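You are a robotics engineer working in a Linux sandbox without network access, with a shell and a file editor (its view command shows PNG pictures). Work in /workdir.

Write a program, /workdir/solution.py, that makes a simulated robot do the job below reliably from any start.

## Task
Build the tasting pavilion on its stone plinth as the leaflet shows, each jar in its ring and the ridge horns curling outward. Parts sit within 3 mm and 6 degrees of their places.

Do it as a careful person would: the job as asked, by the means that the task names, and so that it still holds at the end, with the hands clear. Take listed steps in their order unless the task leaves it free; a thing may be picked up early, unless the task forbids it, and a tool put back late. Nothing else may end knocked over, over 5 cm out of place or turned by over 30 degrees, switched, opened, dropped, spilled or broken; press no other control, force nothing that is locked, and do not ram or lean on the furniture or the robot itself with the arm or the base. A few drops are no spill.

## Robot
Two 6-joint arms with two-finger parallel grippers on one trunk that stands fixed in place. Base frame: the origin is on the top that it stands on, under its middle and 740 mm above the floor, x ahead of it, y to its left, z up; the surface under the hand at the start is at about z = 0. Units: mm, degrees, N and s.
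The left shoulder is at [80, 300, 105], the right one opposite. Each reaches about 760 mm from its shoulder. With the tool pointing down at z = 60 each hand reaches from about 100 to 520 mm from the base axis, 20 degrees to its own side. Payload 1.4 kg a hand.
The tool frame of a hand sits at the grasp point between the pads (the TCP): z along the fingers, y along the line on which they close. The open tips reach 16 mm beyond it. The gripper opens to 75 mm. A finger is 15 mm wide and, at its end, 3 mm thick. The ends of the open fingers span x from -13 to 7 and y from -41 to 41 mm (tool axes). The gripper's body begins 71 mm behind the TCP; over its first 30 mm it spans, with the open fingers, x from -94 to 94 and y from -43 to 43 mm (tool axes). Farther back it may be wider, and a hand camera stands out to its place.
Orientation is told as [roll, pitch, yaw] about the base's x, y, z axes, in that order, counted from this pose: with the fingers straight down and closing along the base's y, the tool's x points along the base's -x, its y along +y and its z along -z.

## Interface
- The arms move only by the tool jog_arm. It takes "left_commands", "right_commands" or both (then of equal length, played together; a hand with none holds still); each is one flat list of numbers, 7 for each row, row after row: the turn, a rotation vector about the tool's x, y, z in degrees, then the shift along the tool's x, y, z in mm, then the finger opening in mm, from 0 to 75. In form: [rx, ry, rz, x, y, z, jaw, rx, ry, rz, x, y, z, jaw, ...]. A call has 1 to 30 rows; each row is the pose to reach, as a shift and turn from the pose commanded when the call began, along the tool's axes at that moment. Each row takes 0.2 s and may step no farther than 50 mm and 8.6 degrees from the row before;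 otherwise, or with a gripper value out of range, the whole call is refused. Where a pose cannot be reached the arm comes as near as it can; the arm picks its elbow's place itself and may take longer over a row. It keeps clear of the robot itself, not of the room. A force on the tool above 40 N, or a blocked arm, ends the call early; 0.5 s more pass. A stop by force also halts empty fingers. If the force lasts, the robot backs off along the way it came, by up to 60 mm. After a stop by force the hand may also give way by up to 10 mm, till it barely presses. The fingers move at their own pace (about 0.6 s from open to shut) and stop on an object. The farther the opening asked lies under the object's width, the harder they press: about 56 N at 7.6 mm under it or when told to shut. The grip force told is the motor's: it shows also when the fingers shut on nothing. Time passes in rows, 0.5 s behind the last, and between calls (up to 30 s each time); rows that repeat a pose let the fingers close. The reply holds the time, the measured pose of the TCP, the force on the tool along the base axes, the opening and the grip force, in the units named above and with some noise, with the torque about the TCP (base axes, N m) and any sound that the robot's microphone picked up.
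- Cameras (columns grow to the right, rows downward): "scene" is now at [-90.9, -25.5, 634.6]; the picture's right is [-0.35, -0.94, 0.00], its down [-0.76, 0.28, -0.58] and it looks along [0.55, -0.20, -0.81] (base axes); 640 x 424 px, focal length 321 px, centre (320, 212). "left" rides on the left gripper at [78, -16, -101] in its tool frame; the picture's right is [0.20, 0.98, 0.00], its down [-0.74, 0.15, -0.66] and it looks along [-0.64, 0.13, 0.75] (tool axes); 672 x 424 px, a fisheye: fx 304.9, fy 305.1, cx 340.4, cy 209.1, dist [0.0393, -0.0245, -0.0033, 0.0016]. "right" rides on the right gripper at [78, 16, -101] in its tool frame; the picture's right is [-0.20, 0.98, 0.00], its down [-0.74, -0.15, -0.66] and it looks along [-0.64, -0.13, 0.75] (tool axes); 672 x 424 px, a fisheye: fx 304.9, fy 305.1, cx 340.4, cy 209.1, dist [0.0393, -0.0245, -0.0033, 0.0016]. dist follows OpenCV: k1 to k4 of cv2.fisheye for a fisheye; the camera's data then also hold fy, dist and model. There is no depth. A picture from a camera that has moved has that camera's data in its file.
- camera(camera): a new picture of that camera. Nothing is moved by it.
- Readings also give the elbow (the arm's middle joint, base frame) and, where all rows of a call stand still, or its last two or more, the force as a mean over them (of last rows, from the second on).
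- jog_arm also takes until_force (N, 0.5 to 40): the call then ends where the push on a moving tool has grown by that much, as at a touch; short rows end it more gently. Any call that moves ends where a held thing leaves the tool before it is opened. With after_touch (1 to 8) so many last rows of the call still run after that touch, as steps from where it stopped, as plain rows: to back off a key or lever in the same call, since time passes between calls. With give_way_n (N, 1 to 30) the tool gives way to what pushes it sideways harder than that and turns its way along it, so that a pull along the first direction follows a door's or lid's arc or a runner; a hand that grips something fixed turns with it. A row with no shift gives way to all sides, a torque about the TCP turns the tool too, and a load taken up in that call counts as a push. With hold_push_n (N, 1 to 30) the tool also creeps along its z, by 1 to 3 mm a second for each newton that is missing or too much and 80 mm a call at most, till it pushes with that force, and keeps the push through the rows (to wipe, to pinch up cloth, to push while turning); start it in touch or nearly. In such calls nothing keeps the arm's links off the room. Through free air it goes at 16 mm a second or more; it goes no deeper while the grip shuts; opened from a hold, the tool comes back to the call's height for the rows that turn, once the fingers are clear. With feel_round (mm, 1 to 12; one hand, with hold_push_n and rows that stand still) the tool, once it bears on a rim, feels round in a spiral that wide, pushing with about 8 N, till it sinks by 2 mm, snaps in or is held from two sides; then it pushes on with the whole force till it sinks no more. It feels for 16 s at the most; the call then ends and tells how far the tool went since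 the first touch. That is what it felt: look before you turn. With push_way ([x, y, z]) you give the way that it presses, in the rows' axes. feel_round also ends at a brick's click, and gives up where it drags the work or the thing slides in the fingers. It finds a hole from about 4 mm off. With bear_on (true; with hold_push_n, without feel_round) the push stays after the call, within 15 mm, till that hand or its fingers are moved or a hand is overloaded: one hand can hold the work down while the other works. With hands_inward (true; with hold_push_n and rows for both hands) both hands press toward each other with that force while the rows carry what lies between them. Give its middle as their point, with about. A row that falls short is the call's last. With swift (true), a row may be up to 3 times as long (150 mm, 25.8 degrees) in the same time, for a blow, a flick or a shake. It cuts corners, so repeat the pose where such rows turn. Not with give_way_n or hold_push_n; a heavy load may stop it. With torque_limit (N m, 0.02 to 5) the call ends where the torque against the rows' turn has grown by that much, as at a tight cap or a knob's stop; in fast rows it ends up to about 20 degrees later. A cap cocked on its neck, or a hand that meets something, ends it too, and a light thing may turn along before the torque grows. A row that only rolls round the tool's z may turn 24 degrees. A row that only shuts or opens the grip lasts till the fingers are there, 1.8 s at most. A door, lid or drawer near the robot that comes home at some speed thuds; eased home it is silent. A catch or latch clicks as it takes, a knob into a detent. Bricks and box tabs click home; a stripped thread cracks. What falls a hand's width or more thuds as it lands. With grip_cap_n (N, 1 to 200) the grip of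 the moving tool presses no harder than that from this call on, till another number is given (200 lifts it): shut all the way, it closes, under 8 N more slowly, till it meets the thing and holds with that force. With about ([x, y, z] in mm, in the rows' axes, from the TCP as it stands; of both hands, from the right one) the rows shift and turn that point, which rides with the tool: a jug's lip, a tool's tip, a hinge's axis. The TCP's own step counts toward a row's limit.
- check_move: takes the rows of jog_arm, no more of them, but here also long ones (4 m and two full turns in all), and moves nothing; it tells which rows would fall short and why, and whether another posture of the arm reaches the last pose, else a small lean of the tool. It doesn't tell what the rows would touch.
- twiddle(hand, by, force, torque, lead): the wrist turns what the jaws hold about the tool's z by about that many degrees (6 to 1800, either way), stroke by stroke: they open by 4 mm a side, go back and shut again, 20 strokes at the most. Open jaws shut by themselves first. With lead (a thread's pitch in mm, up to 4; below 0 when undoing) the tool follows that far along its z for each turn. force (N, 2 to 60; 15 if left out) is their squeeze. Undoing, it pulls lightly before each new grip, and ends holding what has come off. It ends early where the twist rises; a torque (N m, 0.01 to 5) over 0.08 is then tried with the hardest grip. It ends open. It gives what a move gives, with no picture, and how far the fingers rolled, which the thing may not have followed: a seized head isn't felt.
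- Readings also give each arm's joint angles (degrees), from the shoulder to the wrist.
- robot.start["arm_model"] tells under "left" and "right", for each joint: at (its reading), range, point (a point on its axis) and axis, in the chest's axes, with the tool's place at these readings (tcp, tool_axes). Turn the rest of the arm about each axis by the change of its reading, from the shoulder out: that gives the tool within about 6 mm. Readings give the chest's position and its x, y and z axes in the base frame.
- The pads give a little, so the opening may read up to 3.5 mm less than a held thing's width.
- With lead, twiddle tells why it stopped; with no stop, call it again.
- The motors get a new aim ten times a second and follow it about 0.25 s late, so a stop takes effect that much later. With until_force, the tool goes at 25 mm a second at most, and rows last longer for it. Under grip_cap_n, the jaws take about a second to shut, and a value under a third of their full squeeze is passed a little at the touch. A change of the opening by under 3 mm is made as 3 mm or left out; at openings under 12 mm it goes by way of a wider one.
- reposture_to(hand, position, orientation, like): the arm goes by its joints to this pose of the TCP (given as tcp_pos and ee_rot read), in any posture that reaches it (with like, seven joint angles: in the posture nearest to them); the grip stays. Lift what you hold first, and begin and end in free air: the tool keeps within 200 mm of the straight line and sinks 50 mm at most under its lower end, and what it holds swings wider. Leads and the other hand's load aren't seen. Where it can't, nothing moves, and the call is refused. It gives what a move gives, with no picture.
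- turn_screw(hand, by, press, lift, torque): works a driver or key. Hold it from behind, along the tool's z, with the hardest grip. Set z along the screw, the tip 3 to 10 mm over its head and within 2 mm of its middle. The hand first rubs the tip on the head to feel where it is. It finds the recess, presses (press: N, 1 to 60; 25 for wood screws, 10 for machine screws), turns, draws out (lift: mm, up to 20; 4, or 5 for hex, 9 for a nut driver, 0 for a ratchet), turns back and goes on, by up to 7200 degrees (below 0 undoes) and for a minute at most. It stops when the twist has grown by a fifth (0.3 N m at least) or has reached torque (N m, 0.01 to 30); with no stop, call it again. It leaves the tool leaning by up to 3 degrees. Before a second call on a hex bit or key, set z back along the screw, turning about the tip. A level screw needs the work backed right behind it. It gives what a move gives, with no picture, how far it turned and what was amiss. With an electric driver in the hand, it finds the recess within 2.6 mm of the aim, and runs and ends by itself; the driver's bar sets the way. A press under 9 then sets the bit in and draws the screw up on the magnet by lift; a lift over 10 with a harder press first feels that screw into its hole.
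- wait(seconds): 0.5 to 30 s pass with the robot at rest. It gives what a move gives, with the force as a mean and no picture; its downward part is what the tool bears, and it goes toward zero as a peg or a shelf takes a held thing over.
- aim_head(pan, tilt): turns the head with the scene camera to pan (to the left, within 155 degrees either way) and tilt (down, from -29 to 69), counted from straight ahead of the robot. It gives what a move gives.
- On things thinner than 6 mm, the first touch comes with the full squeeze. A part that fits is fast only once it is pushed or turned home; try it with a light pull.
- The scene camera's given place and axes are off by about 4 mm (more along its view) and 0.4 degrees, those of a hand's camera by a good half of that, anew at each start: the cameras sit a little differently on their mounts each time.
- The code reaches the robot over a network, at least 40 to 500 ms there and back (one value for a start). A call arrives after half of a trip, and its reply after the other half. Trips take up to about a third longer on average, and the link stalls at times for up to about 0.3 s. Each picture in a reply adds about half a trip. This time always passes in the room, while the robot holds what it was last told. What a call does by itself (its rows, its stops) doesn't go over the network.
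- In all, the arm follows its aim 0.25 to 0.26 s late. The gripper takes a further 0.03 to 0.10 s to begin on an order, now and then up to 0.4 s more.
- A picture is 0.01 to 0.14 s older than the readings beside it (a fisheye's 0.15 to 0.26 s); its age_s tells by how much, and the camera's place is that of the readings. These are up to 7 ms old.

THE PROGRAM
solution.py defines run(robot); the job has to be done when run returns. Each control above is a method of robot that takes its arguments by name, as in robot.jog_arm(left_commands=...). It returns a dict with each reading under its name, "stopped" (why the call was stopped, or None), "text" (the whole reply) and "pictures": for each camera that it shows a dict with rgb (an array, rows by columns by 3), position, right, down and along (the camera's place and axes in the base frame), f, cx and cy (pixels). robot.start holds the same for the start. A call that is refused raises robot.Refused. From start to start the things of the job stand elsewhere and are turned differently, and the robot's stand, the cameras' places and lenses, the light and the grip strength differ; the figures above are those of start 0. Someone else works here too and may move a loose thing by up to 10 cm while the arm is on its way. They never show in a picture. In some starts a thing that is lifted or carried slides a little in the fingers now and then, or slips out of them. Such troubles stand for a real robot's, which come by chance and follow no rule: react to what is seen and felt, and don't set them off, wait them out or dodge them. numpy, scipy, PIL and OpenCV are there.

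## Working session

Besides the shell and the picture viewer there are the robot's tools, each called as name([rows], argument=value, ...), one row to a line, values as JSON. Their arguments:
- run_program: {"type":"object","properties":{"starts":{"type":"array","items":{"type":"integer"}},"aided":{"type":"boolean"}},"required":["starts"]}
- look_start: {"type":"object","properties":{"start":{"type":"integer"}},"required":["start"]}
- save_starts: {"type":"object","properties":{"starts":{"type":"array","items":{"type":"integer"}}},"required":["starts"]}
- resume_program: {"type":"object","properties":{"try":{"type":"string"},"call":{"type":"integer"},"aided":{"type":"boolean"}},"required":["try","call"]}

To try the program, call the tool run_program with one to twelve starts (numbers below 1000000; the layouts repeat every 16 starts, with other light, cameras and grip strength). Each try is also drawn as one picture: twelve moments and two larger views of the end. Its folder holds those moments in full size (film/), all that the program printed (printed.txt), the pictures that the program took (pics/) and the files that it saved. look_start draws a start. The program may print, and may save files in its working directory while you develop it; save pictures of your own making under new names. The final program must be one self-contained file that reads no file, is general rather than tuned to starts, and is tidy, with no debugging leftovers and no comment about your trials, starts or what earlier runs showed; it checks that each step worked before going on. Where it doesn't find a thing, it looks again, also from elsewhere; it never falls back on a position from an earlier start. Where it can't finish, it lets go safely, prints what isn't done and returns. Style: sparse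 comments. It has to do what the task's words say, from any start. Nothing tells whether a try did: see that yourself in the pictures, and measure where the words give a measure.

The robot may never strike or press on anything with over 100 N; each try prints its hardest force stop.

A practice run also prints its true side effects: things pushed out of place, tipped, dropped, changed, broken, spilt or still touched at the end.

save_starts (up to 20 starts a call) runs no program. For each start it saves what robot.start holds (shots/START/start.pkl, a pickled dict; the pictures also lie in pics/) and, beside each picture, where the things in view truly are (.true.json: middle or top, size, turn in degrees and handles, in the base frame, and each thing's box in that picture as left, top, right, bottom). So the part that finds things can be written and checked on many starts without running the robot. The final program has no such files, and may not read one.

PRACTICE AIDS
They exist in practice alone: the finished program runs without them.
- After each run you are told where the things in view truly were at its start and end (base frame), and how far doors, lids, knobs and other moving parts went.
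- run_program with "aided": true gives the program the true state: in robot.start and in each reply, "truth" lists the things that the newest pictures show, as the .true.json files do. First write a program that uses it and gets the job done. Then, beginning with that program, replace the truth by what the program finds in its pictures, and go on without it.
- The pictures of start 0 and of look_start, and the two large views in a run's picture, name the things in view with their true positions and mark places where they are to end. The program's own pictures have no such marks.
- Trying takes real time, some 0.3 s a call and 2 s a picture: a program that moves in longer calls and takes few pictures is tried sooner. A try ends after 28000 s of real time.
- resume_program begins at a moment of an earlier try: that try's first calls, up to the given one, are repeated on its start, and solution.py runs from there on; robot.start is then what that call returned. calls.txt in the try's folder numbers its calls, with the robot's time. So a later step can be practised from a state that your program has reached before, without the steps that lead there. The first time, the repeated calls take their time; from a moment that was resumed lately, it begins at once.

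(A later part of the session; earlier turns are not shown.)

```bash
cd /workdir; ls; ls src dev runs; wc -l src/*; cat mk.sh; cat src/a_geometry.py src/b_parts.py
```

```text
dev
mk.sh
mont.py
pics
runs
shots
solution.py
src
start0
v
dev:
aik.py
ba.py
built.py
cal0.pkl
calx.pkl
cam.py
cams.pkl
cams3.pkl
core.py
e1.py
e2.py
e3.py
ed.py
ex.py
f1.pkl
f1.py
f2.py
f3.pkl
f3.py
f4.py
f5.py
f6.py
fit.py
grip.pkl
kin.py
lib.py
mont.py
pars.py
parts0.py
parts1.py
parts2.py
rack.pkl
rec.py
shape.py
t.py
t10.py
t2.py
t3.py
t4.py
t5.py
t6.py
t7.py
t8.py
t9.py
u1.py
u2.py
u3.py
u4.py
u5.py
u6.py
w1.py
x1.py
x2.py

runs:
002_start0
003_start0
004_start0
005_start0
006_start0
007_start0
008_start0
009_start0
009_start10
009_start2
010_start0

src:
a_geometry.py
b_parts.py
c_robot.py
d_vision.py
e_world.py
f_plan.py
g_act.py
h_build.py
  187 src/a_geometry.py
  121 src/b_parts.py
  229 src/c_robot.py
  317 src/d_vision.py
  159 src/e_world.py
  242 src/f_plan.py
   99 src/g_act.py
   43 src/h_build.py
 1397 total
#!/bin/bash
cd /workdir; cat src/[a-z]_*.py dev/rec.py dev/$1.py > solution.py; python -m pyflakes solution.py 2>/dev/null | head; python -c "import solution"
"""Builds the tasting pavilion.

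Models of the parts are fitted to the pictures; a Kalman filter learns the errors of the arms and
cameras from the same fits. Grips and paths are planned against those models.
Units: mm and degrees. Poses are 4x4 matrices, small motions are (shift, rotation vector).
"""
import itertools

import cv2
import numpy as np
from scipy.linalg import block_diag
from scipy.spatial import ConvexHull
from scipy.spatial.distance import cdist
from scipy.spatial.transform import Rotation

X, Y, Z = 0, 1, 2
SAME = np.eye(4)
DOWN = np.diag([-1., 1., -1., 1.])
norm = np.linalg.norm
RANDOM = np.random.default_rng(0)


class Trouble(Exception):
    pass


# ---------------------------------------------------------------- geometry

def shift(x=0., y=0., z=0.):
    p = np.stack(np.broadcast_arrays(x, y, z), -1)
    T = np.tile(SAME, p.shape[:-1] + (1, 1))
    T[..., :3, 3] = p
    return T


def turn(axis, angle):
    a = np.radians(np.asarray(angle, float))
    T = np.tile(SAME, a.shape + (1, 1))
    i, j = (axis + 1) % 3, (axis + 2) % 3
    T[..., i, i] = T[..., j, j] = np.cos(a)
    T[..., j, i] = np.sin(a)
    T[..., i, j] = -T[..., j, i]
    return T


def inv(T):
    out = np.array(T)
    out[..., :3, :3] = np.swapaxes(T[..., :3, :3], -1, -2)
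    out[..., :3, 3:] = -out[..., :3, :3] @ T[..., :3, 3:]
    return out


def carry(T, points):
    return points @ np.swapaxes(T[..., :3, :3], -1, -2) + T[..., None, :3, 3]


def place_of(T):
    return T[..., :3, 3]


def motion(d):
    d = np.asarray(d, float)
    T = shift(d[..., 0], d[..., 1], d[..., 2])
    T[..., :3, :3] = Rotation.from_rotvec(d[..., 3:], degrees=True).as_matrix()
    return T


def amount(T):
    return np.concatenate([place_of(T), Rotation.from_matrix(T[..., :3, :3]).as_rotvec(degrees=True)], -1)


def adjoint(T):
    R = T[:3, :3]
    return np.block([[R, np.radians(np.cross(place_of(T), R.T).T)], [np.zeros((3, 3)), R]])


def spread(sd, T=SAME):
    """Covariance of a small motion whose independent parts are given in the frame T."""
    A = adjoint(T) * sd
    return A @ A.T


def unit(v):
    return v / (norm(v, axis=-1, keepdims=True) + 1e-9)


def pointing(heading, tilt):
    """Tool turned from straight down toward a heading, with the camera on the lower side."""
    return turn(Z, heading) @ turn(Y, -np.asarray(tilt)) @ DOWN


# ---------------------------------------------------------------- shapes

def rect(a, b, z, x=0., y=0.):
    return [(x + i * a / 2, y + j * b / 2, z) for i, j in ((-1, -1), (1, -1), (1, 1), (-1, 1))]


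def circle(d, z, x=0., y=0., n=24):
    r = d / 2 * (1 + (np.pi / n) ** 2 / 3)
    return [(x + r * np.cos(t), y + r * np.sin(t), z) for t in np.arange(n) * 2 * np.pi / n]


def plate(outline, thick, x=0.):
    return [[(x + s * thick / 2, y, z) for y, z in outline] for s in (-1, 1)]


class Loft:
    """Rings joined by faces. The rings in `plain` show no edges; a loft of no colour doesn't show at all."""

    def __init__(self, colour, rings, caps=True, plain=(), solid=True):
        self.colour, self.rings, self.caps, self.plain = colour, np.array(rings, float), caps, plain
        self.points = self.rings.reshape(-1, 3)
        self.planes = None
        if solid:
            facets = ConvexHull(self.points).equations[:, :3]
            normals = unit(np.unique(np.vstack([facets, np.eye(3), -np.eye(3)]).round(2) + 0., axis=0))
            self.planes = normals.T, (self.points @ normals.T).max(0)
        self.low, self.high = self.points.min(0), self.points.max(0)

    def faces(self):
        m, n = self.rings.shape[:2]
        out = [[a * n + i, a * n + (i + 1) % n, (a + 1) * n + (i + 1) % n, (a + 1) * n + i]
               for a in range(m - 1) for i in range(n)]
        return out + ([list(range(n))[::-1], list(range((m - 1) * n, m * n))] if self.caps else [])


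class Shape:
    def __init__(self, lofts, gap=2.5):
        self.lofts = lofts
        self.corners = np.vstack([loft.points for loft in lofts])
        self.low, self.high = self.corners.min(0), self.corners.max(0)
        self.middle, self.radius = (self.low + self.high) / 2, norm(self.high - self.low) / 2
        triangles, colours, samples = [], [], []
        for loft in (loft for loft in lofts if loft.colour):
            V, n, sides = loft.points, loft.rings.shape[1], {}
            for face in loft.faces():
                normal = unit(np.cross(V[face], np.roll(V[face], -1, 0)).sum(0))
                for a, b in zip(face, face[1:] + face[:1]):
                    sides.setdefault((min(a, b), max(a, b)), []).append(normal)
                triangles += [V[[face[0], a, b]] for a, b in zip(face[1:], face[2:])]
                colours += [loft.colour] * (len(face) - 2)
            for (a, b), normals in sides.items():
                if a // n in loft.plain and b // n in loft.plain:
                    continue
                count = max(1, round(norm(V[b] - V[a]) / gap))
                step = (V[b] - V[a]) / count
                samples += [(V[a] + (i + .5) * step, step, normals[0], normals[-1]) for i in range(count)]
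        self.triangles = T = np.array(triangles)
        self.edge, self.along, self.left, self.right = np.array(samples).transpose(1, 0, 2)
        bend = (self.left * self.right).sum(1)
        self.sharp = (bend < .85) | (self.left == self.right).all(1)
        area = np.cross(T[:, 1] - T[:, 0], T[:, 2] - T[:, 0])
        chosen = RANDOM.choice(len(T), 400, p=norm(area, axis=1) / norm(area, axis=1).sum())
        self.skin = np.einsum('ij,ijk->ik', RANDOM.dirichlet([1.5] * 3, 400), T[chosen])
        self.facing, self.colour = unit(area[chosen]), np.array(colours)[chosen]
        cloud = np.vstack([self.corners, self.edge, self.skin])
        self.cloud = cloud[np.unique((cloud // 9).astype(int), axis=0, return_index=True)[1]]

    def hides(self, eye, points, slack):
        out = np.zeros(len(points), bool)
        far = norm(points - eye, axis=1)
        rays, centre = (points - eye) / far[:, None], self.middle - eye
        depth = rays @ centre
        near = np.flatnonzero((centre @ centre - depth ** 2 < self.radius ** 2) & (depth - self.radius < far))
        if len(near):
            T = self.triangles - eye
            normal = np.cross(T[:, 1] - T[:, 0], T[:, 2] - T[:, 0])
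            offset = (normal * T[:, 0]).sum(1)
            T, normal, offset = T[offset < 0], normal[offset < 0], offset[offset < 0]
            hit = (rays[near] @ normal.T) * (far[near, None] - slack) < offset
            for a in range(3):
                hit &= rays[near] @ np.cross(T[:, a], T[:, (a + 1) % 3]).T < 0
            out[near] = hit.any(1)
        return out

    def distance(self, points, within):
        """Distance of each point from the solid, a little short near edges and cut off at `within`."""
        out = np.array(np.broadcast_to(within, len(points)), float)
        box = np.maximum(self.low - points, points - self.high).max(1)
        near = np.flatnonzero(box < out)
        for loft in self.lofts if len(near) else ():
            if loft.planes:
                i = near[np.maximum(loft.low - points[near], points[near] - loft.high).max(1) < out[near]]
                out[i] = np.minimum(out[i], (points[i] @ loft.planes[0] - loft.planes[1]).max(1))
        return out


# ---------------------------------------------------------------- the kit

SLAB = 20.
HALL = 12.5
SOCKETS = [(HALL + i * 48, j * 70) for i in (1, -1) for j in (-1, 1)]
POST_SEATS = [shift(25, y, 10) for y in (-90, -30, 30, 90)]
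HORN_SEATS = [shift(-25, y, 10) for y in (-100, -45)]
SIGN_SEAT = shift(-28, 60, 10)
SHOULDER = 115.
EAVE, POCKET, RIDGE = 21.6, 49.1, 63.2


def cup(colour, outer, mouth, z, x=0., y=0., taper=0., solid=True):
    (a, b), (c, d), (foot, top) = outer, mouth, z
    rings = [(a + taper, b + taper, foot), (a, b, top), (c, d, top), (c - 2.5, d - 2.5, top - 3), (c - 2.5, d - 2.5, foot)]
    return Loft(colour, [rect(*ring, x, y) for ring in rings], False, (3, 4), solid)


def beam(colour, length, reach):
    holes = [Loft('hole', [circle(8.85, z, 0, y, 16) for z in (.09, 11.91)], False, solid=False)
             for y in (-reach, reach)]
    return [Loft(colour, [rect(17.95, length, .1), rect(17.95, length, 11.9)])] + holes


def jar(colour):
    return [Loft(colour, [circle(44, 49.5), circle(44, 62.6)]),
            Loft('glass', [circle(44.2, 2.7), circle(44.2, 49.5)], plain=(1,))]


SHAPES = {name: Shape(lofts) for name, lofts in {
    'plinth': [Loft('stone', [rect(194.6, 249.5, 3), rect(194.6, 249.5, 19.25)]),
               cup('teak', (15.05, 100), (7.8, 93.2), (SLAB, 30.2), -82.4)]
    + [cup('sand', (26.2, 26.2), (19.35, 19.35), (SLAB, 42.2), x, y, 5.65) for x, y in SOCKETS]
    + [Loft('gold', [circle(d, z, HALL, y) for d, z in ((53.6, SLAB), (53.6, 27.1), (47.3, 27.1), (47.3, SLAB))], False)
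       for y in (-27, 27)],
    'rack': [Loft('pine', [rect(89.4, 249.3, .5), rect(89.4, 249.3, 8.9)]),
             cup('pine', (18, 102.1), (7.8, 93.2), (10, 17.8), *SIGN_SEAT[:2, 3])]
    + [cup('pine', (30.1, 30.1), (19.9, 19.9), (10, 30), *T[:2, 3]) for T in POST_SEATS]
    + [cup('pine', (20.1, 20.1), (11.65, 11.65), (10, 21), *T[:2, 3]) for T in HORN_SEATS],
    'leaflet': [Loft('paper', [[(-96.5, y, 0), (42, y, 265), (96.5, y, 0)] for y in (-210, 210)])],
    'red jar': jar('red'),
    'green jar': jar('green'),
    'post': [Loft('teak', [rect(16.1, 16.1, 0), rect(16.1, 16.1, SHOULDER)]),
             Loft('teak', [circle(d, z, n=12) for d, z in ((7.9, SHOULDER), (7.9, 134.5), (3.4, 138.6))], plain=(1,))],
    'long beam': beam('teak', 189.8, 70),
    'short beam': beam('pine', 145.7, 48),
    'wide roof': [Loft('tile', [rect(176, 223.8, EAVE), rect(176, 223.8, 24.8), rect(50.1, 92, 46.5)]),
                  cup('teak', (50.1, 92), (29.8, 63.6), (46.5, 61.2), solid=False)]
    + [Loft(None, [rect(a, b, z, s * x, s * y) for z in (46, 61)])
       for a, b, x, y in ((10, 92, 20, 0), (50, 14, 0, 39)) for s in (-1, 1)],
    'steep roof': [Loft('tile', [rect(61.6, 103.8, 12.1), rect(61.6, 103.8, 15.2), rect(16, 66.5, 61.6)]),
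                   Loft('teak', [rect(16, 64, 61.6), rect(16, 64, 74.2)])]
    + [Loft('hole', [rect(11.6, 11.6, z, 0, y) for z in (74.21, 64)], False, (1,), False) for y in (-24, 24)],
    'horn': [Loft('gold', plate([(-4, 0), (4, 0), (4, 11), (6.4, 11), (6.4, 20), (-.8, 28), (-9.5, 33.2), (-16.5, 31.6),
                                 (-8.6, 22), (-6.4, 14.4), (-6.4, 11), (-4, 11)], 8))],
    'sign': [Loft('teal', plate([(-44.9, 0), (44.9, 0), (44.9, 37.8), (0, 50), (-44.9, 37.8)], 5))],
}.items()}


class Grip:
    """A pose of the tool on a part, told by where the middle of the fingertips goes."""

    def __init__(self, pad, heading, tilt, width, gap, cost, cant=0.):
        self.pose = shift(*pad) @ turn(X, cant) @ pointing(heading, tilt) @ shift(2, 0, -8)
        self.width, self.opening, self.cost = width, min(width + 2 * gap, 75.), cost


def above(floor, tilt):
    """Height of the fingertips' middle at which their lowest corner just clears a floor."""
    return floor + 2 + 8 * np.cos(np.radians(tilt)) + (9 if tilt > 0 else 11) * abs(np.sin(np.radians(tilt)))


def beam_grips(offsets):
    return [Grip((0, y, above(0, tilt)), 90, tilt, 18, 8, abs(y) / 30 + abs(tilt - 12) / 14)
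            for y in offsets for tilt in (-20, -10, 0, 10, 20, 28, 35)]


JAR_GRIPS = [Grip((0, 0, 50), 0, tilt, 44, 5, abs(tilt - 25) / 15) for tilt in (0, 15, 25, 35, 45, 52)]
GRIPS = {
    'red jar': JAR_GRIPS,
    'green jar': JAR_GRIPS,
    'post': [Grip((3 * np.sin(np.radians(tilt)), 0, z), 0, tilt, 16, 9, abs(tilt - 35) / 15 + abs(z - 85) / 20)
             for z in (72, 85, 100) for tilt in (10, 22, 35, 45, 55, 65)],
    'long beam': beam_grips((-70, -50, -25, 0, 25, 50, 70)),
    'short beam': beam_grips((-45, -22, 0, 22, 45)),
    'wide roof': [Grip((0, 39.2, above(49, tilt)), heading, tilt, 14, 8, abs(tilt - 24) / 10)
                  for heading in (0, 180) for tilt in (20, 24, 28)]
    + [Grip((0, 0, above(46, tilt)), 90, tilt, 50, 8, abs(tilt - 10) / 15) for tilt in (0, 15, 28, 38)],
    'steep roof': [Grip((0, 0, above(60, tilt)), 0, tilt, 65, 5, abs(tilt - 35) / 20) for tilt in (20, 35, 42, 50)]
    + [Grip((0, 0, above(59, tilt)), 90, tilt, 16, 9, abs(tilt - 15) / 20) for tilt in (0, 15, 30, 45, 58)],
    'horn': [Grip((0, -3, above(13, tilt)), heading, tilt, 8, 8, abs(tilt - 15) / 20)
             for heading in (90, -90) for tilt in (0, 15, 30, 42)],
    'sign': [Grip((0, y, above(24, tilt)), 90, tilt, 5, 7, abs(tilt - 10) / 20 + abs(y) / 25)
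             for y in (-20, 0, 20) for tilt in (-15, 0, 15, 28, 40)],
}
# How often a part fits onto itself in a full turn, and how far it may be tipped while it is carried.
FOLDS = {'red jar': 24, 'green jar': 24, 'post': 4, 'horn': 1}
TIPPING = {'red jar': 35, 'green jar': 35, 'wide roof': 30}


class Seat:
    """A place for a part, left by lifting it by `depth`. It may lean toward the robot on the way.

    With a `drop` it is let go that far above its place, still leaning, and slides home by itself.
    """

    def __init__(self, parent, local, depth, leans=(0,), drop=0.):
        self.parent, self.local, self.depth, self.leans, self.drop = parent, local, depth, leans, drop

    def pose(self):
        return self.parent.pose() @ self.local if self.parent else self.local

    def way(self, lean, heights):
        """Poses of the part at these heights above where it is let go."""
        heights, T = np.asarray(heights, float), self.pose()
        if self.drop:
            return T @ shift(z=self.drop) @ turn(Y, -lean) @ shift(z=heights)
        axes = (self.parent.pose() if self.parent else SAME) * (1, 1, 1, 0) + shift(*place_of(T)) * (0, 0, 0, 1)
        return axes @ shift(z=heights) @ turn(Y, -lean * np.clip(heights / self.depth, 0, 1)) @ inv(axes) @ T
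```

```bash
cd /workdir; cat src/c_robot.py src/d_vision.py
```

```text
# ---------------------------------------------------------------- robot model

LIMITS = np.array([[-148, 173], [-88, 118], [2, 175], [-88, 88], [2, 178], [-118, 118]], float)
MOUNTS = {'right': motion([78.4, 16, -100.9, -29.53, -36.3, 96.8]),
          'left': motion([77.1, -17, -100.4, -34.35, -27.99, 74.7])}
FINGER = np.array([[(-68.8, 3.2, -56.6), (6.4, 3.2, -54), (6.4, 24.7, -54), (-68.8, 5.2, -56.6)],
                   [(-30.8, 1, -14), (6.2, 1, -12.7), (6.2, 7.5, -12.7), (-30.8, 3, -14)],
                   [(-6.3, -.4, 13.6), (6.1, -.4, 14), (6.1, 2.9, 14), (-6.3, 1.6, 13.6)]])
FINGERS = {1: Shape([Loft('dark', FINGER, plain=(0,))], 1.5),
           -1: Shape([Loft('dark', (FINGER * [1, -1, 1])[:, ::-1], plain=(0,))], 1.5)}
PALM = Shape([Loft('dark', [rect(112, 100, z, -44) for z in (-100, -50)])], 30)


def beads(a, b, radius, gap):
    """Spheres (x, y, z, radius) strung from a to b."""
    count = int(np.ceil(norm(np.subtract(a, b)) / gap)) + 1
    return np.c_[np.linspace(a, b, count), np.broadcast_to(np.linspace(*np.resize(radius, 2), count), count)]


def finger_beads():
    outline = [(-13, 1, 16), (-28, 1.5, -2.5), (-45, 3, -24), (-63, 4, -39), (-80, 5, -47), (-96, 6, -52)]
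    lines = list(zip(outline, outline[1:])) + [((-13, 1, 16), (7, 1, 16)), ((7, 1, 16), (7, 3, -54))]
    lines += [((7, 3, 16), (7, 8, -12)), ((7, 8, -12), (7, 25, -54)), ((-3, 3, 16), (-12, 6, -12)),
              ((-12, 6, -12), (-25, 17, -54)), ((-28, 3, -12), (-55, 10, -54)), ((-3, 1, 16), (-35, 3, -54))]
    return np.vstack([beads(a, b, 0, 6) for a, b in lines])


def hand_beads(side):
    rails = [beads((x, -33, z), (x, 33, z), 14, 14) for x in range(-87, 0, 14) for z in (-72, -86)]
    return np.vstack(rails + [beads((-85, -30, -101), (-85, 30, -101), 14, 15),
                              beads((-44, 0, -100), (-44, 0, -166), 35, 18),
                              beads((-15, 0, -121), (70, -8 * side, -121), 14, 12),
                              beads((87, -16 * side, -110), (91, -16 * side, -116), 21, 10)])


FINGER_BEADS = finger_beads()
LINK_BEADS = [beads((0, 0, 20), (10, 0, 105), 52, 30),
              np.vstack([beads((0, 0, 30), (0, 0, 200), 44, 35), beads((0, 0, 225), (0, 0, 264), 60, 40)]),
              np.vstack([beads((0, 0, 15), (60, 0, 60), 60, 40), beads((60, 0, 60), (245, 0, 60), 42, 30)]),
              np.vstack([beads((45, 0, -74), (80, 0, -74), 37, 18), beads((30, 0, -15), (60, 0, -40), 36, 20)]),
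              beads((0, 0, 0), (0, 0, -20), 36, 20)]
MAST = np.vstack([beads((0, 0, 15), (0, 0, 65), 58, 25), beads((0, 0, 90), (-170, 0, 620), 32, 30)])


class Filter:
    """Covariance of all estimated errors. Each member owns a slot and takes its corrections."""

    def __init__(self):
        self.P, self.members = np.zeros((0, 0)), []

    def add(self, member, cov):
        member.filter, member.slot = self, slice(len(self.P), len(self.P) + len(cov))
        self.P = block_diag(self.P, cov)
        self.members.append(member)

    def forget(self, slot, cov, keep=0.):
        self.P[slot] *= keep
        self.P[:, slot] *= keep
        self.P[slot, slot] += (1 - keep ** 2) * cov

    def widen(self, member, block):
        J = np.zeros((6, len(self.P)))
        J[:, member.slot] = block
        return J

    def update(self, A, S, seen, information):
        B = self.P @ A.T
        change = B @ np.linalg.solve(S, seen)
        self.P = self.P - B @ information @ np.linalg.solve(np.eye(6) + S @ information, B.T)
        self.P = (self.P + self.P.T) / 2
        for member in self.members:
            member.correct(change[member.slot])


class Arm:
    """Joint angles q are the motors' own; `error` leads from them to where the arm truly is."""
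    JOINTS, SAG, BASE, LENGTHS, TOOL, MOUNT, LOCAL = (
        slice(0, 6), slice(6, 9), slice(9, 14), slice(14, 16), slice(16, 19), slice(19, 25), slice(25, 31))
    DOUBT = np.array([.8, .8, 1, 2, 2, 4, .1, .15, .4, 4, 4, 2, .35, .35, .5, .5, 1.5, 1, 1.5,
                      2, 2, 3.5, .3, .3, .3, .4, .4, .4, .15, .15, .15])

    def __init__(self, name, kalman):
        self.name, self.side = name, 1 if name == 'left' else -1
        self.error, self.limits = np.zeros(31), LIMITS.copy()
        if name == 'left':
            self.limits[0] = -LIMITS[0, ::-1]
        self.hand = hand_beads(self.side)
        self.q = self.aim = self.held = None
        self.jaw = self.opening = 75.
        self.tints = []
        kalman.add(self, np.diag(self.DOUBT ** 2))

    def correct(self, change):
        self.error = self.error + change

    def moved(self, q):
        if self.q is not None:
            keep = np.exp(-abs(q - self.q).max() / 40)
            self.error[self.LOCAL] *= keep
            self.filter.forget(slice(self.slot.stop - 6, self.slot.stop), np.diag(self.DOUBT[self.LOCAL] ** 2), keep)
        self.q = q

    def chain(self, q, base=np.zeros(5), lengths=np.zeros(2)):
        q, b, l = (np.moveaxis(np.asarray(v, float), -1, 0) for v in (q, base, lengths))
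        column = shift(60 + b[0], 300 * self.side + b[1], b[2]) @ turn(X, b[3]) @ turn(Y, b[4]) @ turn(Z, q[0])
        upper = column @ shift(20, 0, 105) @ turn(Y, q[1])
        fore = upper @ shift(0, 0, 264 + l[0]) @ turn(Y, q[2] - 90)
        wrist = fore @ shift(245 + l[1], 0, 60) @ turn(Y, q[3] - 90)
        neck = wrist @ shift(0, 0, -74) @ turn(X, 90 - q[4])
        return [column, upper, fore, wrist, neck, neck @ turn(Z, -q[5]) @ shift(-44, 0, -166.3) @ DOWN]

    def links(self, q, error=None):
        e = self.error if error is None else error
        column, upper, fore, wrist, neck, tool = self.chain(q)
        weights = ((place_of(upper) + place_of(fore)) / 2, (place_of(fore) + place_of(wrist)) / 2,
                   place_of(wrist), place_of(wrist @ shift(60, 0, -74)), place_of(tool @ shift(-40, 0, -110)))
        loads = list(zip(weights, (.015, .01, .004, .004, .008)))
        torque = np.stack([sum(w * ((p - place_of(joint)) * column[..., :3, 0]).sum(-1) for p, w in loads[k:])
                           for k, joint in enumerate((upper, fore, wrist))], -1)
        q = q + e[..., self.JOINTS]
        q[..., 1:4] += torque * e[..., self.SAG]
        out = self.chain(q, e[..., self.BASE], e[..., self.LENGTHS])
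        out[5] = out[5] @ shift(*np.moveaxis(e[..., self.TOOL], -1, 0)) @ motion(e[..., self.LOCAL])
        return out

    def pose(self, q=None, error=None):
        return self.links(self.q if q is None else q, error)[5]

    def eye(self, q=None, error=None):
        e = self.error if error is None else error
        return self.pose(q, e) @ MOUNTS[self.name] @ motion(e[..., self.MOUNT])

    def jacobian(self, which=None, q=None):
        T = (which or self.pose)(q, self.error + np.vstack([np.zeros(31), np.eye(31) * .001]))
        return self.filter.widen(self, amount(T[1:] @ inv(T[0])).T / .001)

    def doubt(self, q, body):
        """How little is known of where the tool is beside the body."""
        A = adjoint(inv(self.pose(q))) @ (self.jacobian(q=q) - body.jacobian())
        return np.sqrt(np.diag(A @ self.filter.P @ A.T) @ [1, 1, 1, 4, 4, 4])

    def angles(self, T, offsets=0.):
        """Joint angles at which the pose reads T, and the degrees left to the nearest limit."""
        z = T[..., :3, 2]
        w = place_of(T) - 44 * T[..., :3, 0] - 166.3 * z - [60, 300 * self.side, 105]
        swing = np.arctan2(w[..., 1], w[..., 0])
        c, s = np.cos(swing), np.sin(swing)
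        pitch = np.arctan2(-z[..., 0] * c - z[..., 1] * s, -z[..., 2])
        lean = np.arcsin(np.clip(z[..., 1] * c - z[..., 0] * s, -1, 1))
        r, h = np.hypot(w[..., 0], w[..., 1]) - 20 + 74 * np.sin(pitch), w[..., 2] + 74 * np.cos(pitch)
        fore = np.hypot(245, 60)
        bend = np.arccos(np.clip((r * r + h * h - 264 ** 2 - fore ** 2) / (2 * 264 * fore), -1, 1))
        shoulder = np.arctan2(r, h) - np.arctan2(fore * np.sin(bend), 264 + fore * np.cos(bend))
        elbow = bend + np.arctan2(60, 245)
        rest = inv(turn(Z, np.degrees(swing)) @ turn(Y, np.degrees(pitch)) @ turn(X, np.degrees(lean))) @ T @ DOWN
        q = np.degrees(np.stack([swing, shoulder, elbow, np.pi + pitch - shoulder - elbow, np.pi / 2 - lean,
                                 -np.arctan2(rest[..., 1, 0], rest[..., 0, 0])], -1)) - offsets
        room = np.minimum(q - self.limits[:, 0], self.limits[:, 1] - q).min(-1)
        return q, np.minimum(np.minimum(room, np.degrees(bend) - 14), 70 - abs(np.degrees(lean)))

    def solve(self, goal, rounds=2):
        """Joint angles at which the tool truly is at the goal."""
        q, room = self.angles(goal, self.error[self.JOINTS])
        for _ in range(rounds):
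            q, room = self.angles(self.chain(q)[5] @ inv(self.pose(q)) @ goal)
        return q, room

    def gripper(self, opening):
        fingers = [(FINGER_BEADS + [0, opening / 2, 0, 0]) * [1, s, 1, 1] for s in (1, -1)]
        return np.vstack(fingers + [self.hand])

    def spheres(self, q=None, opening=None):
        groups = LINK_BEADS + [self.gripper(self.jaw if opening is None else opening)]
        return [(carry(T, g[:, :3]), g[:, 3]) for T, g in zip(self.links(self.q if q is None else q), groups)]


class Head:
    DOUBT = np.array([4, 4, 7, .5, .5, .5])

    def __init__(self, kalman):
        self.name, self.given, self.error, self.tints = 'scene', SAME, np.zeros(6), []
        kalman.add(self, np.diag(self.DOUBT ** 2))

    def correct(self, change):
        self.error = self.error + change

    def eye(self):
        return self.given @ motion(self.error)

    def jacobian(self, which=None):
        return self.filter.widen(self, adjoint(self.eye()))


class Body:
    """A thing on the table, on another body or in a hand."""

    def __init__(self, kind, kalman):
        self.kind, self.shape = kind, SHAPES[kind]
        self.parent = self.local = None
        kalman.add(self, np.zeros((6, 6)))

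    def put(self, parent, local, sd, about=None):
        """Sets the pose within the parent; sd is given in the parent's frame `about`."""
        self.parent, self.local = parent, local
        about = shift(*place_of(local)) if about is None else about
        self.filter.forget(self.slot, spread(np.array(sd), inv(local) @ about))

    def nudge(self):
        """Covariance of a push on the table, a wobble in a seat or a slide in the fingers."""
        about = SAME if isinstance(self.parent, Arm) else shift(*place_of(self.local))
        sd = ([5, 5, 0, 0, 0, 4] if self.parent is None else [5, .6, 5, 2, 9, 2] if isinstance(self.parent, Arm)
              else [1.5, 1.5, 3, 3, 3, 3])
        return spread(np.array(sd), inv(self.local) @ about)

    def correct(self, change):
        if self.local is not None:
            self.local = self.local @ motion(change)

    def pose(self):
        return self.parent.pose() @ self.local if self.parent else self.local

    def jacobian(self):
        own = self.filter.widen(self, adjoint(self.pose()))
        return own + self.parent.jacobian() if self.parent else own

    def known(self):
        return self.local is not None and (not isinstance(self.parent, Body) or self.parent.known())


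# ---------------------------------------------------------------- vision

# Each material lies along a line in (log red/green, log blue/green), counted from the table's tint:
# the line's ends, its width and the range of log brightness.
COLOURS = {'table': ((-.03, .02), (.02, -.01), .05, (-.7, .5)),
           'stone': ((.05, 0), (.11, -.04), .06, (-1.6, -.3)),
           'sand': ((.11, -.12), (.17, -.24), .07, (-1.8, .5)),
           'paper': ((.08, -.06), (.12, -.12), .05, (-.6, .7)),
           'pine': ((.18, -.23), (.33, -.5), .065, (-1.5, .6)),
           'teak': ((.33, -.29), (.5, -.58), .075, (-2.2, .1)),
           'gold': ((.28, -.55), (.45, -1.2), .13, (-2, .3)),
           'tile': ((.56, -.24), (.76, -.35), .11, (-1.8, .2)),
           'red': ((.5, -.03), (1.1, -.1), .11, (-1.8, .3)),
           'green': ((-.25, -.14), (-.65, -.3), .11, (-1.8, .2)),
           'teal': ((-.65, -.1), (.11, -.12), .09, (-2, .6))}


def sample(image, u):
    u = np.asarray(u, np.float32)
    flat = u.reshape(-1, u.shape[-2], 2)
    out = cv2.remap(image, flat[..., 0], flat[..., 1], cv2.INTER_LINEAR, borderMode=cv2.BORDER_REPLICATE)
    return out.reshape(u.shape[:-1] + image.shape[2:])


class View:
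    """One picture, with what the robot itself hides in it."""

    def __init__(self, picture, source, arms):
        self.source, self.fisheye = source, 'dist' in picture
        self.rgb = cv2.GaussianBlur(picture['rgb'].astype(np.float32), (0, 0), .5)
        self.focal = np.array([picture['f'], picture.get('fy', picture['f'])])
        self.centre, self.dist = np.array([picture['cx'], picture['cy']]), picture.get('dist')
        self.postures, self.cache = [(arm, arm.q, arm.jaw) for arm in arms], {}
        self.locate()

    def locate(self):
        self.pose = self.source.eye()
        self.blockers, spheres = [], [(MAST[:, :3], MAST[:, 3] - 10)] if self.fisheye else []
        for arm, q, jaw in self.postures:
            T = arm.pose(q)
            self.blockers += [(FINGERS[s], T @ shift(y=s * jaw / 2)) for s in FINGERS] + [(PALM, T)]
            *links, (centres, radii) = arm.spheres(q, jaw)
            spheres += links[:3] if arm is self.source else links + [(centres[radii > 0], radii[radii > 0])]
        self.balls = np.vstack([c for c, _ in spheres]), np.concatenate([r for _, r in spheres])

    def pixels(self, P):
        if not self.fisheye:
            return P[..., :2] / np.maximum(P[..., 2:], 1) * self.focal + self.centre
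        r = np.hypot(P[..., 0], P[..., 1]) + 1e-9
        angle = np.arctan2(r, P[..., 2])
        bent = np.minimum(angle, 1.3)
        bent = angle * np.polyval([*self.dist[::-1], 1], bent ** 2)
        return P[..., :2] * (bent / r)[..., None] * self.focal + self.centre

    def project(self, points):
        return self.pixels(carry(inv(self.pose), points))

    def shows(self, u):
        inside = ((u > 3) & (u < np.array(self.rgb.shape[1::-1]) - 4)).all(-1)
        return inside & (norm(u - self.centre, axis=-1) < 322) if self.fisheye else inside

    def unhidden(self, points, blockers):
        eye = place_of(self.pose)
        ok = self.shows(self.project(points))
        centres, radii = self.balls[0] - eye, self.balls[1]
        depth = unit(points - eye) @ centres.T
        ok &= ~((depth > 0) & (depth < norm(points - eye, axis=1)[:, None])
                & ((centres ** 2).sum(1) - depth ** 2 < radii ** 2)).any(1)
        for shape, T in blockers:
            back = inv(T)
            ok[ok] = ~shape.hides(place_of(back @ self.pose), carry(back, points[ok]), .8)
        return ok

    def visible(self, shape, T, blockers):
        """Indices of the edge samples and of the skin samples that show."""
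        eye = place_of(inv(T) @ self.pose)
        a, b = (((eye - shape.edge) * n).sum(1) > 0 for n in (shape.left, shape.right))
        edges = np.flatnonzero((a != b) | (shape.sharp & a))
        skin = np.flatnonzero((unit(eye - shape.skin) * shape.facing).sum(1) > .25)
        ok = self.unhidden(carry(T, np.vstack([shape.edge[edges], shape.skin[skin]])), blockers + [(shape, T)])
        edges, skin = edges[ok[:len(edges)]], skin[ok[len(edges):]]
        return edges, (a != b)[edges], skin

    def slopes(self, T, points):
        """Pixels of a body's points and their change with each part of the body's small motion."""
        T = inv(self.pose) @ T
        u = self.pixels(carry(T @ motion(np.vstack([np.zeros(6), np.eye(6) * .01])), points))
        return u[0], (u[1:] - u[0]).transpose(1, 2, 0) / .01

    def edge_maps(self, blur):
        if 0 not in self.cache:
            smooth = cv2.GaussianBlur(self.rgb, (0, 0), .7)
            gx, gy = (cv2.Sobel(smooth, cv2.CV_32F, i, 1 - i, scale=1 / 8) for i in (1, 0))
            xx, yy, xy = (gx * gx).sum(2), (gy * gy).sum(2), (gx * gy).sum(2)
            strength, angle = (xx + yy) / (xx + yy + 30), np.arctan2(2 * xy, xx - yy)
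            self.cache[0] = [strength * np.maximum(np.cos(angle - k * np.pi / 4), 0) ** 2 for k in range(8)]
        if blur not in self.cache:
            self.cache[blur] = np.array([cv2.GaussianBlur(m, (0, 0), blur) for m in self.cache[0]])
        return self.cache[blur]

    def edge_offsets(self, u, normal, sigma):
        """How far along its normal each point lies from the edges near it, and how sure that is."""
        steps = np.arange(-np.ceil(2.5 * sigma) - 2, np.ceil(2.5 * sigma) + 2.1, .5)
        line, side = u[:, None] + steps[:, None] * normal[:, None], normal[:, None, ::-1] * [1.2, -1.2]
        profile = sum(sample(self.rgb, line + k * side) for k in (-1, 0, 1)) / 3
        g = norm(profile[:, 2:] - profile[:, :-2], axis=2)
        before, middle, after = g[:, :-2], g[:, 1:-1], g[:, 2:]
        peak = (middle >= before) & (middle > after) & (middle > 3.5)
        offset = steps[2:-2] + peak * .25 * (before - after) / np.minimum(before + after - 2 * middle, -1e-6)
        weight = peak * middle ** 2 / (middle ** 2 + 144) * np.exp(-offset ** 2 / (2 * sigma ** 2))
        total = weight.sum(1)
        return (weight * offset).sum(1) / (total + 1e-9), total / (total + .25)

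    def colour_map(self, name):
        if 'shade' not in self.cache:
            light = np.log(self.rgb + 6)
            self.cache['shade'] = light @ np.float32([[1, 0, 1 / 3], [-1, -1, 1 / 3], [0, 1, 1 / 3]])
            table = np.mgrid[50:560:12, -600:260:12, 0:1].reshape(3, -1).T.astype(float)
            table = table[self.unhidden(table, self.blockers)]
            if len(table) > 150:
                shade = sample(self.cache['shade'], self.project(table))
                shade = shade[(shade[:, 2] > np.median(shade[:, 2]) - .3) & (shade[:, 0] > -.4)]
                self.source.tints.append(np.median(shade[shade[:, 0] < np.percentile(shade[:, 0], 50)], 0))
            self.tint = np.median(self.source.tints or [(-.08, .02, 5.1)], 0)
        if name not in self.cache:
            start, end, width, (dark, bright) = COLOURS[name]
            shade = self.cache['shade'] - np.float32(self.tint + [*start, 0])
            line = np.float32(end) - np.float32(start)
            off = shade[..., :2] - (shade[..., :2] @ line / (line @ line)).clip(0, 1)[..., None] * line
            glare = shade[..., 2] - shade[..., 2].clip(dark, bright)
            self.cache[name] = 1 / (1 + ((off * off).sum(2) / width ** 2 + (glare / .15) ** 2) ** 3)
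        return self.cache[name]


class Match:
    """Fits a shape, believed at the pose T with covariance S, to the edges in a view."""

    def __init__(self, view, shape, T, S, blockers):
        self.view, self.shape, self.T, self.S, self.blockers = view, shape, T, S, blockers
        self.move, self.information = np.zeros(6), np.zeros((6, 6))
        self.support, self.colour, self.used = 0., 0., False
        self.refresh()

    def pose(self):
        return self.T @ motion(self.move)

    def refresh(self):
        self.edges, self.rim, skin = self.view.visible(self.shape, self.pose(), self.blockers)
        self.skin = skin[np.isin(self.shape.colour[skin], list(COLOURS))]
        self.size = self.outline()[3].sum() if len(self.edges) else 0.

    def outline(self):
        """Pixels, slopes, outward normals and weights (one per four pixels) of the visible edges."""
        shape, i, T = self.shape, self.edges, self.pose()
        u, slopes = self.view.slopes(T, shape.edge[i])
        along, outward = (np.einsum('ijk,ik->ij', slopes[..., :3], v[i])
                          for v in (shape.along, shape.left + shape.right))
        normal = unit(along[:, ::-1] * [1, -1])
        normal *= np.where((normal * outward).sum(1) < 0, -1, 1)[:, None]
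        return u, slopes, normal, np.minimum(norm(along, axis=1) / 4, 1)

    def search(self):
        """Tries many poses where the belief is too vague to follow the nearest edges."""
        view, root, tries = self.view, np.linalg.cholesky(self.S), np.zeros((1, 6))
        _, slopes, _, _ = self.outline()
        vague = np.sqrt(((slopes @ root) ** 2).sum((1, 2)).mean())
        scale, rounds = 1.3, 0
        while vague * scale > 1.2 and rounds < 6 and self.size > 5:
            u, slopes, normal, weight = self.outline()
            some = RANDOM.choice(len(u), 160, p=weight / weight.sum())
            tries = np.repeat(tries, 1500 // len(tries), 0)
            tries[1:] += RANDOM.normal(0, scale, (len(tries) - 1, 6))
            moves = tries @ root.T - self.move

            def lookup(u, slopes):
                at = np.rint(u + (moves @ slopes.reshape(-1, 6).T).reshape(len(moves), -1, 2)).astype(int)
                return at[..., 1].clip(0, view.rgb.shape[0] - 1), at[..., 0].clip(0, view.rgb.shape[1] - 1)

            blur = 3 if vague * scale > 10 else 1.5 if vague * scale > 3 else .7
            direction = np.rint(np.arctan2(normal[some, 1], normal[some, 0]) * 8 / np.pi).astype(int) % 8
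            score = view.edge_maps(blur)[(direction, *lookup(u[some], slopes[some]))].mean(1) * (1 + blur / 3)
            skin = self.skin[:80]
            for name in set(self.shape.colour[skin]):
                points = self.shape.skin[skin[self.shape.colour[skin] == name]]
                score += view.colour_map(name)[lookup(*view.slopes(self.pose(), points))].sum(1) / len(skin) * .5
            tries = tries[np.argsort((tries ** 2).sum(1) / 2 - 60 * score)[:25]]
            self.move, scale, rounds = root @ tries[0], scale * .5, rounds + 1
            if rounds % 2 == 0:
                self.refresh()

    def refine(self):
        prior = block_diag(np.linalg.inv(self.S), 1 / .3 ** 2)
        swell = 0.
        for k, sigma in enumerate((2.2, 1.6, 1.2, 1, .8, .8)):
            if k in (0, 3) and self.move.any():
                self.refresh()
            if self.size < 5:
                return
            u, slopes, normal, weight = self.outline()
            offset, sure = self.view.edge_offsets(u + normal * (swell * self.rim)[:, None], normal, sigma)
            J = np.c_[np.einsum('ij,ijk->ik', normal, slopes), self.rim]
            w = weight * sure / (.5 * sigma) ** 2 / (1 + self.size / 50)
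            H = J.T @ (J * w[:, None])
            step = np.linalg.solve(H + prior, J.T @ (w * offset) - prior @ np.r_[self.move, swell])
            self.move, swell = self.move + step[:6], swell + step[6]
        self.information = H[:6, :6] - np.outer(H[6, :6], H[6, :6]) / (H[6, 6] + prior[6, 6])
        weight = weight * np.where(self.rim, 1, .3)
        self.support = (weight * sure).sum() / weight.sum()
        names, u = self.shape.colour[self.skin], self.view.project(carry(self.pose(), self.shape.skin[self.skin]))
        seen = [sample(self.view.colour_map(name), u[names == name]) for name in set(names)]
        self.colour = np.concatenate(seen).mean() if len(names) > 3 else 1.

    def fit(self):
        if self.size > 5:
            self.search()
            self.refine()
        return self

    def surprise(self):
        return np.sqrt(self.move @ np.linalg.solve(self.S, self.move))

    def good(self):
        return self.size > 8 and self.support > .42 and self.colour > .5


CELL = 3.
GRID = np.mgrid[-60:840:CELL, -840:540:CELL].transpose(1, 2, 0)


class Evidence:
    """What colours a set of views shows in level planes over the table, where nothing known covers it."""

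    def __init__(self, views, blockers):
        self.views, self.masks, self.cache = views, [], {}
        for view in views:
            mask = np.zeros(view.rgb.shape[:2], np.uint8)
            cv2.circle(mask, view.centre.astype(int), 322 if view.fisheye else 999, 1, -1)
            outlines = [carry(T, loft.points + (np.roll(loft.points, k, 0) - loft.points) / 2)
                        for shape, T in view.blockers + blockers for loft in shape.lofts for k in (0, 1)]
            outlines = [np.vstack(pair) for pair in zip(outlines[::2], outlines[1::2])]
            ball = np.vstack([np.eye(3), -np.eye(3), unit(np.array(list(itertools.product((-1, 1), repeat=3))))])
            for points in outlines + [c + r * 1.1 * ball for c, r in zip(*view.balls)]:
                points = carry(inv(view.pose), points)
                if points[:, 2].min() > 0:
                    cv2.fillConvexPoly(mask, cv2.convexHull(view.pixels(points).clip(-9999, 9999).astype(np.int32)), 0)
            self.masks.append(mask.astype(np.float32))

    def plane(self, name, z):
        """From -1 (surely another colour) over 0 (unseen) to 1."""
        if z not in self.cache:
            points = np.dstack([GRID, np.full(GRID.shape[:2], z)])
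            pixels = [view.project(points) for view in self.views]
            self.cache[z] = [(u, sample(mask, u) * view.shows(u))
                             for u, mask, view in zip(pixels, self.masks, self.views)]
        if (name, z) not in self.cache:
            total = sum(seen * (2 * sample(view.colour_map(name), u) - 1)
                        for view, (u, seen) in zip(self.views, self.cache[z]))
            self.cache[name, z] = total / np.maximum(sum(seen for _, seen in self.cache[z]), 1)
        return self.cache[name, z]

    def candidates(self, marks, period, allowed, count=5):
        """The likeliest places and turns of a pattern of marks (point, colour, weight) on the table."""
        points, names, weights = (np.array(column) for column in zip(*marks))
        level = 6 if points[:, 2].max() < 80 else 10
        planes = [self.plane(name, level * round(z / level)) for name, z in zip(names, points[:, 2])]
        reach = norm(points[:, :2], axis=1).max()
        pad = int(reach / CELL) + 2
        rows, cols = np.nonzero(allowed)
        r0, r1, c0, c1 = rows.min(), rows.max() + 1, cols.min(), cols.max() + 1
        padded = {id(p): np.pad(p, pad).astype(np.float32) for p in planes}
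        yaws = np.arange(*period, min(15, 400 / reach))
        scores = np.zeros((len(yaws), r1 - r0, c1 - c0), np.float32)
        for score, yaw in zip(scores, yaws):
            cells = np.rint(carry(turn(Z, yaw), points)[:, :2] / CELL).astype(int) + pad
            for (i, j), plane, weight in zip(cells, planes, weights):
                cv2.scaleAdd(padded[id(plane)][r0 + i:r1 + i, c0 + j:c1 + j], weight, score, score)
        best, which, out = np.where(allowed[r0:r1, c0:c1], scores.max(0), -1), scores.argmax(0), []
        for _ in range(count):
            i, j = np.unravel_index(best.argmax(), best.shape)
            out.append((best[i, j], shift(*GRID[r0 + i, c0 + j]) @ turn(Z, yaws[which[i, j]])))
            best[max(i - 4, 0):i + 5, max(j - 4, 0):j + 5] = -1
        return out


def pattern(pieces):
    """Marks for shapes that lie together on the table: their colours, and bare table all around."""
    inside = []
    for k, (shape, T) in enumerate(pieces):
        up = shape.facing @ T[2, :3] > -.1
        for name in sorted(set(shape.colour) & set(COLOURS)):
            i = np.flatnonzero(up & (shape.colour == name))
            i = i[:max(8, 70 * len(i) // up.sum()) // (6 if k else 1)]
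            inside += [(p, name) for p in carry(T, shape.skin[i] - 1.5 * shape.facing[i])]
    hull = ConvexHull(carry(pieces[0][1], pieces[0][0].corners)[:, :2])
    corners = hull.points[hull.vertices]
    sides = np.roll(corners, -1, 0) - corners
    ends = np.cumsum(norm(sides, axis=1))
    marks = [(p, name, .7 / len(inside)) for p, name in inside]
    for s in (np.arange(36) + .5) / 36 * ends[-1]:
        i = np.searchsorted(ends, s)
        along = unit(sides[i])
        marks.append(((*(corners[i] + sides[i] - along * (ends[i] - s) + 7 * along[::-1] * [1, -1]), 0), 'table', .3 / 36))
    return marks


def leaflet_pattern():
    """The sheet's blank margin, with no paper beside it and bare table before it."""
    foot, top = SHAPES['leaflet'].corners[:2] * [1, 0, 1]
    marks = []
    for y in np.linspace(-200, 200, 15):
        marks += [(foot + (top - foot) * 10 / 265 + (0, y, 0), 'paper', 1), (foot + (-10, y, 0), 'table', 1)]
    for z, side in itertools.product(range(20, 240, 30), (-1, 1)):
        p = foot + (top - foot) * z / 265
        marks += [(p + (0, side * 204, 0), 'paper', 1), (p + (0, side * 220, 0), 'paper', -1)]
    return [(p, name, weight / len(marks)) for p, name, weight in marks]
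```

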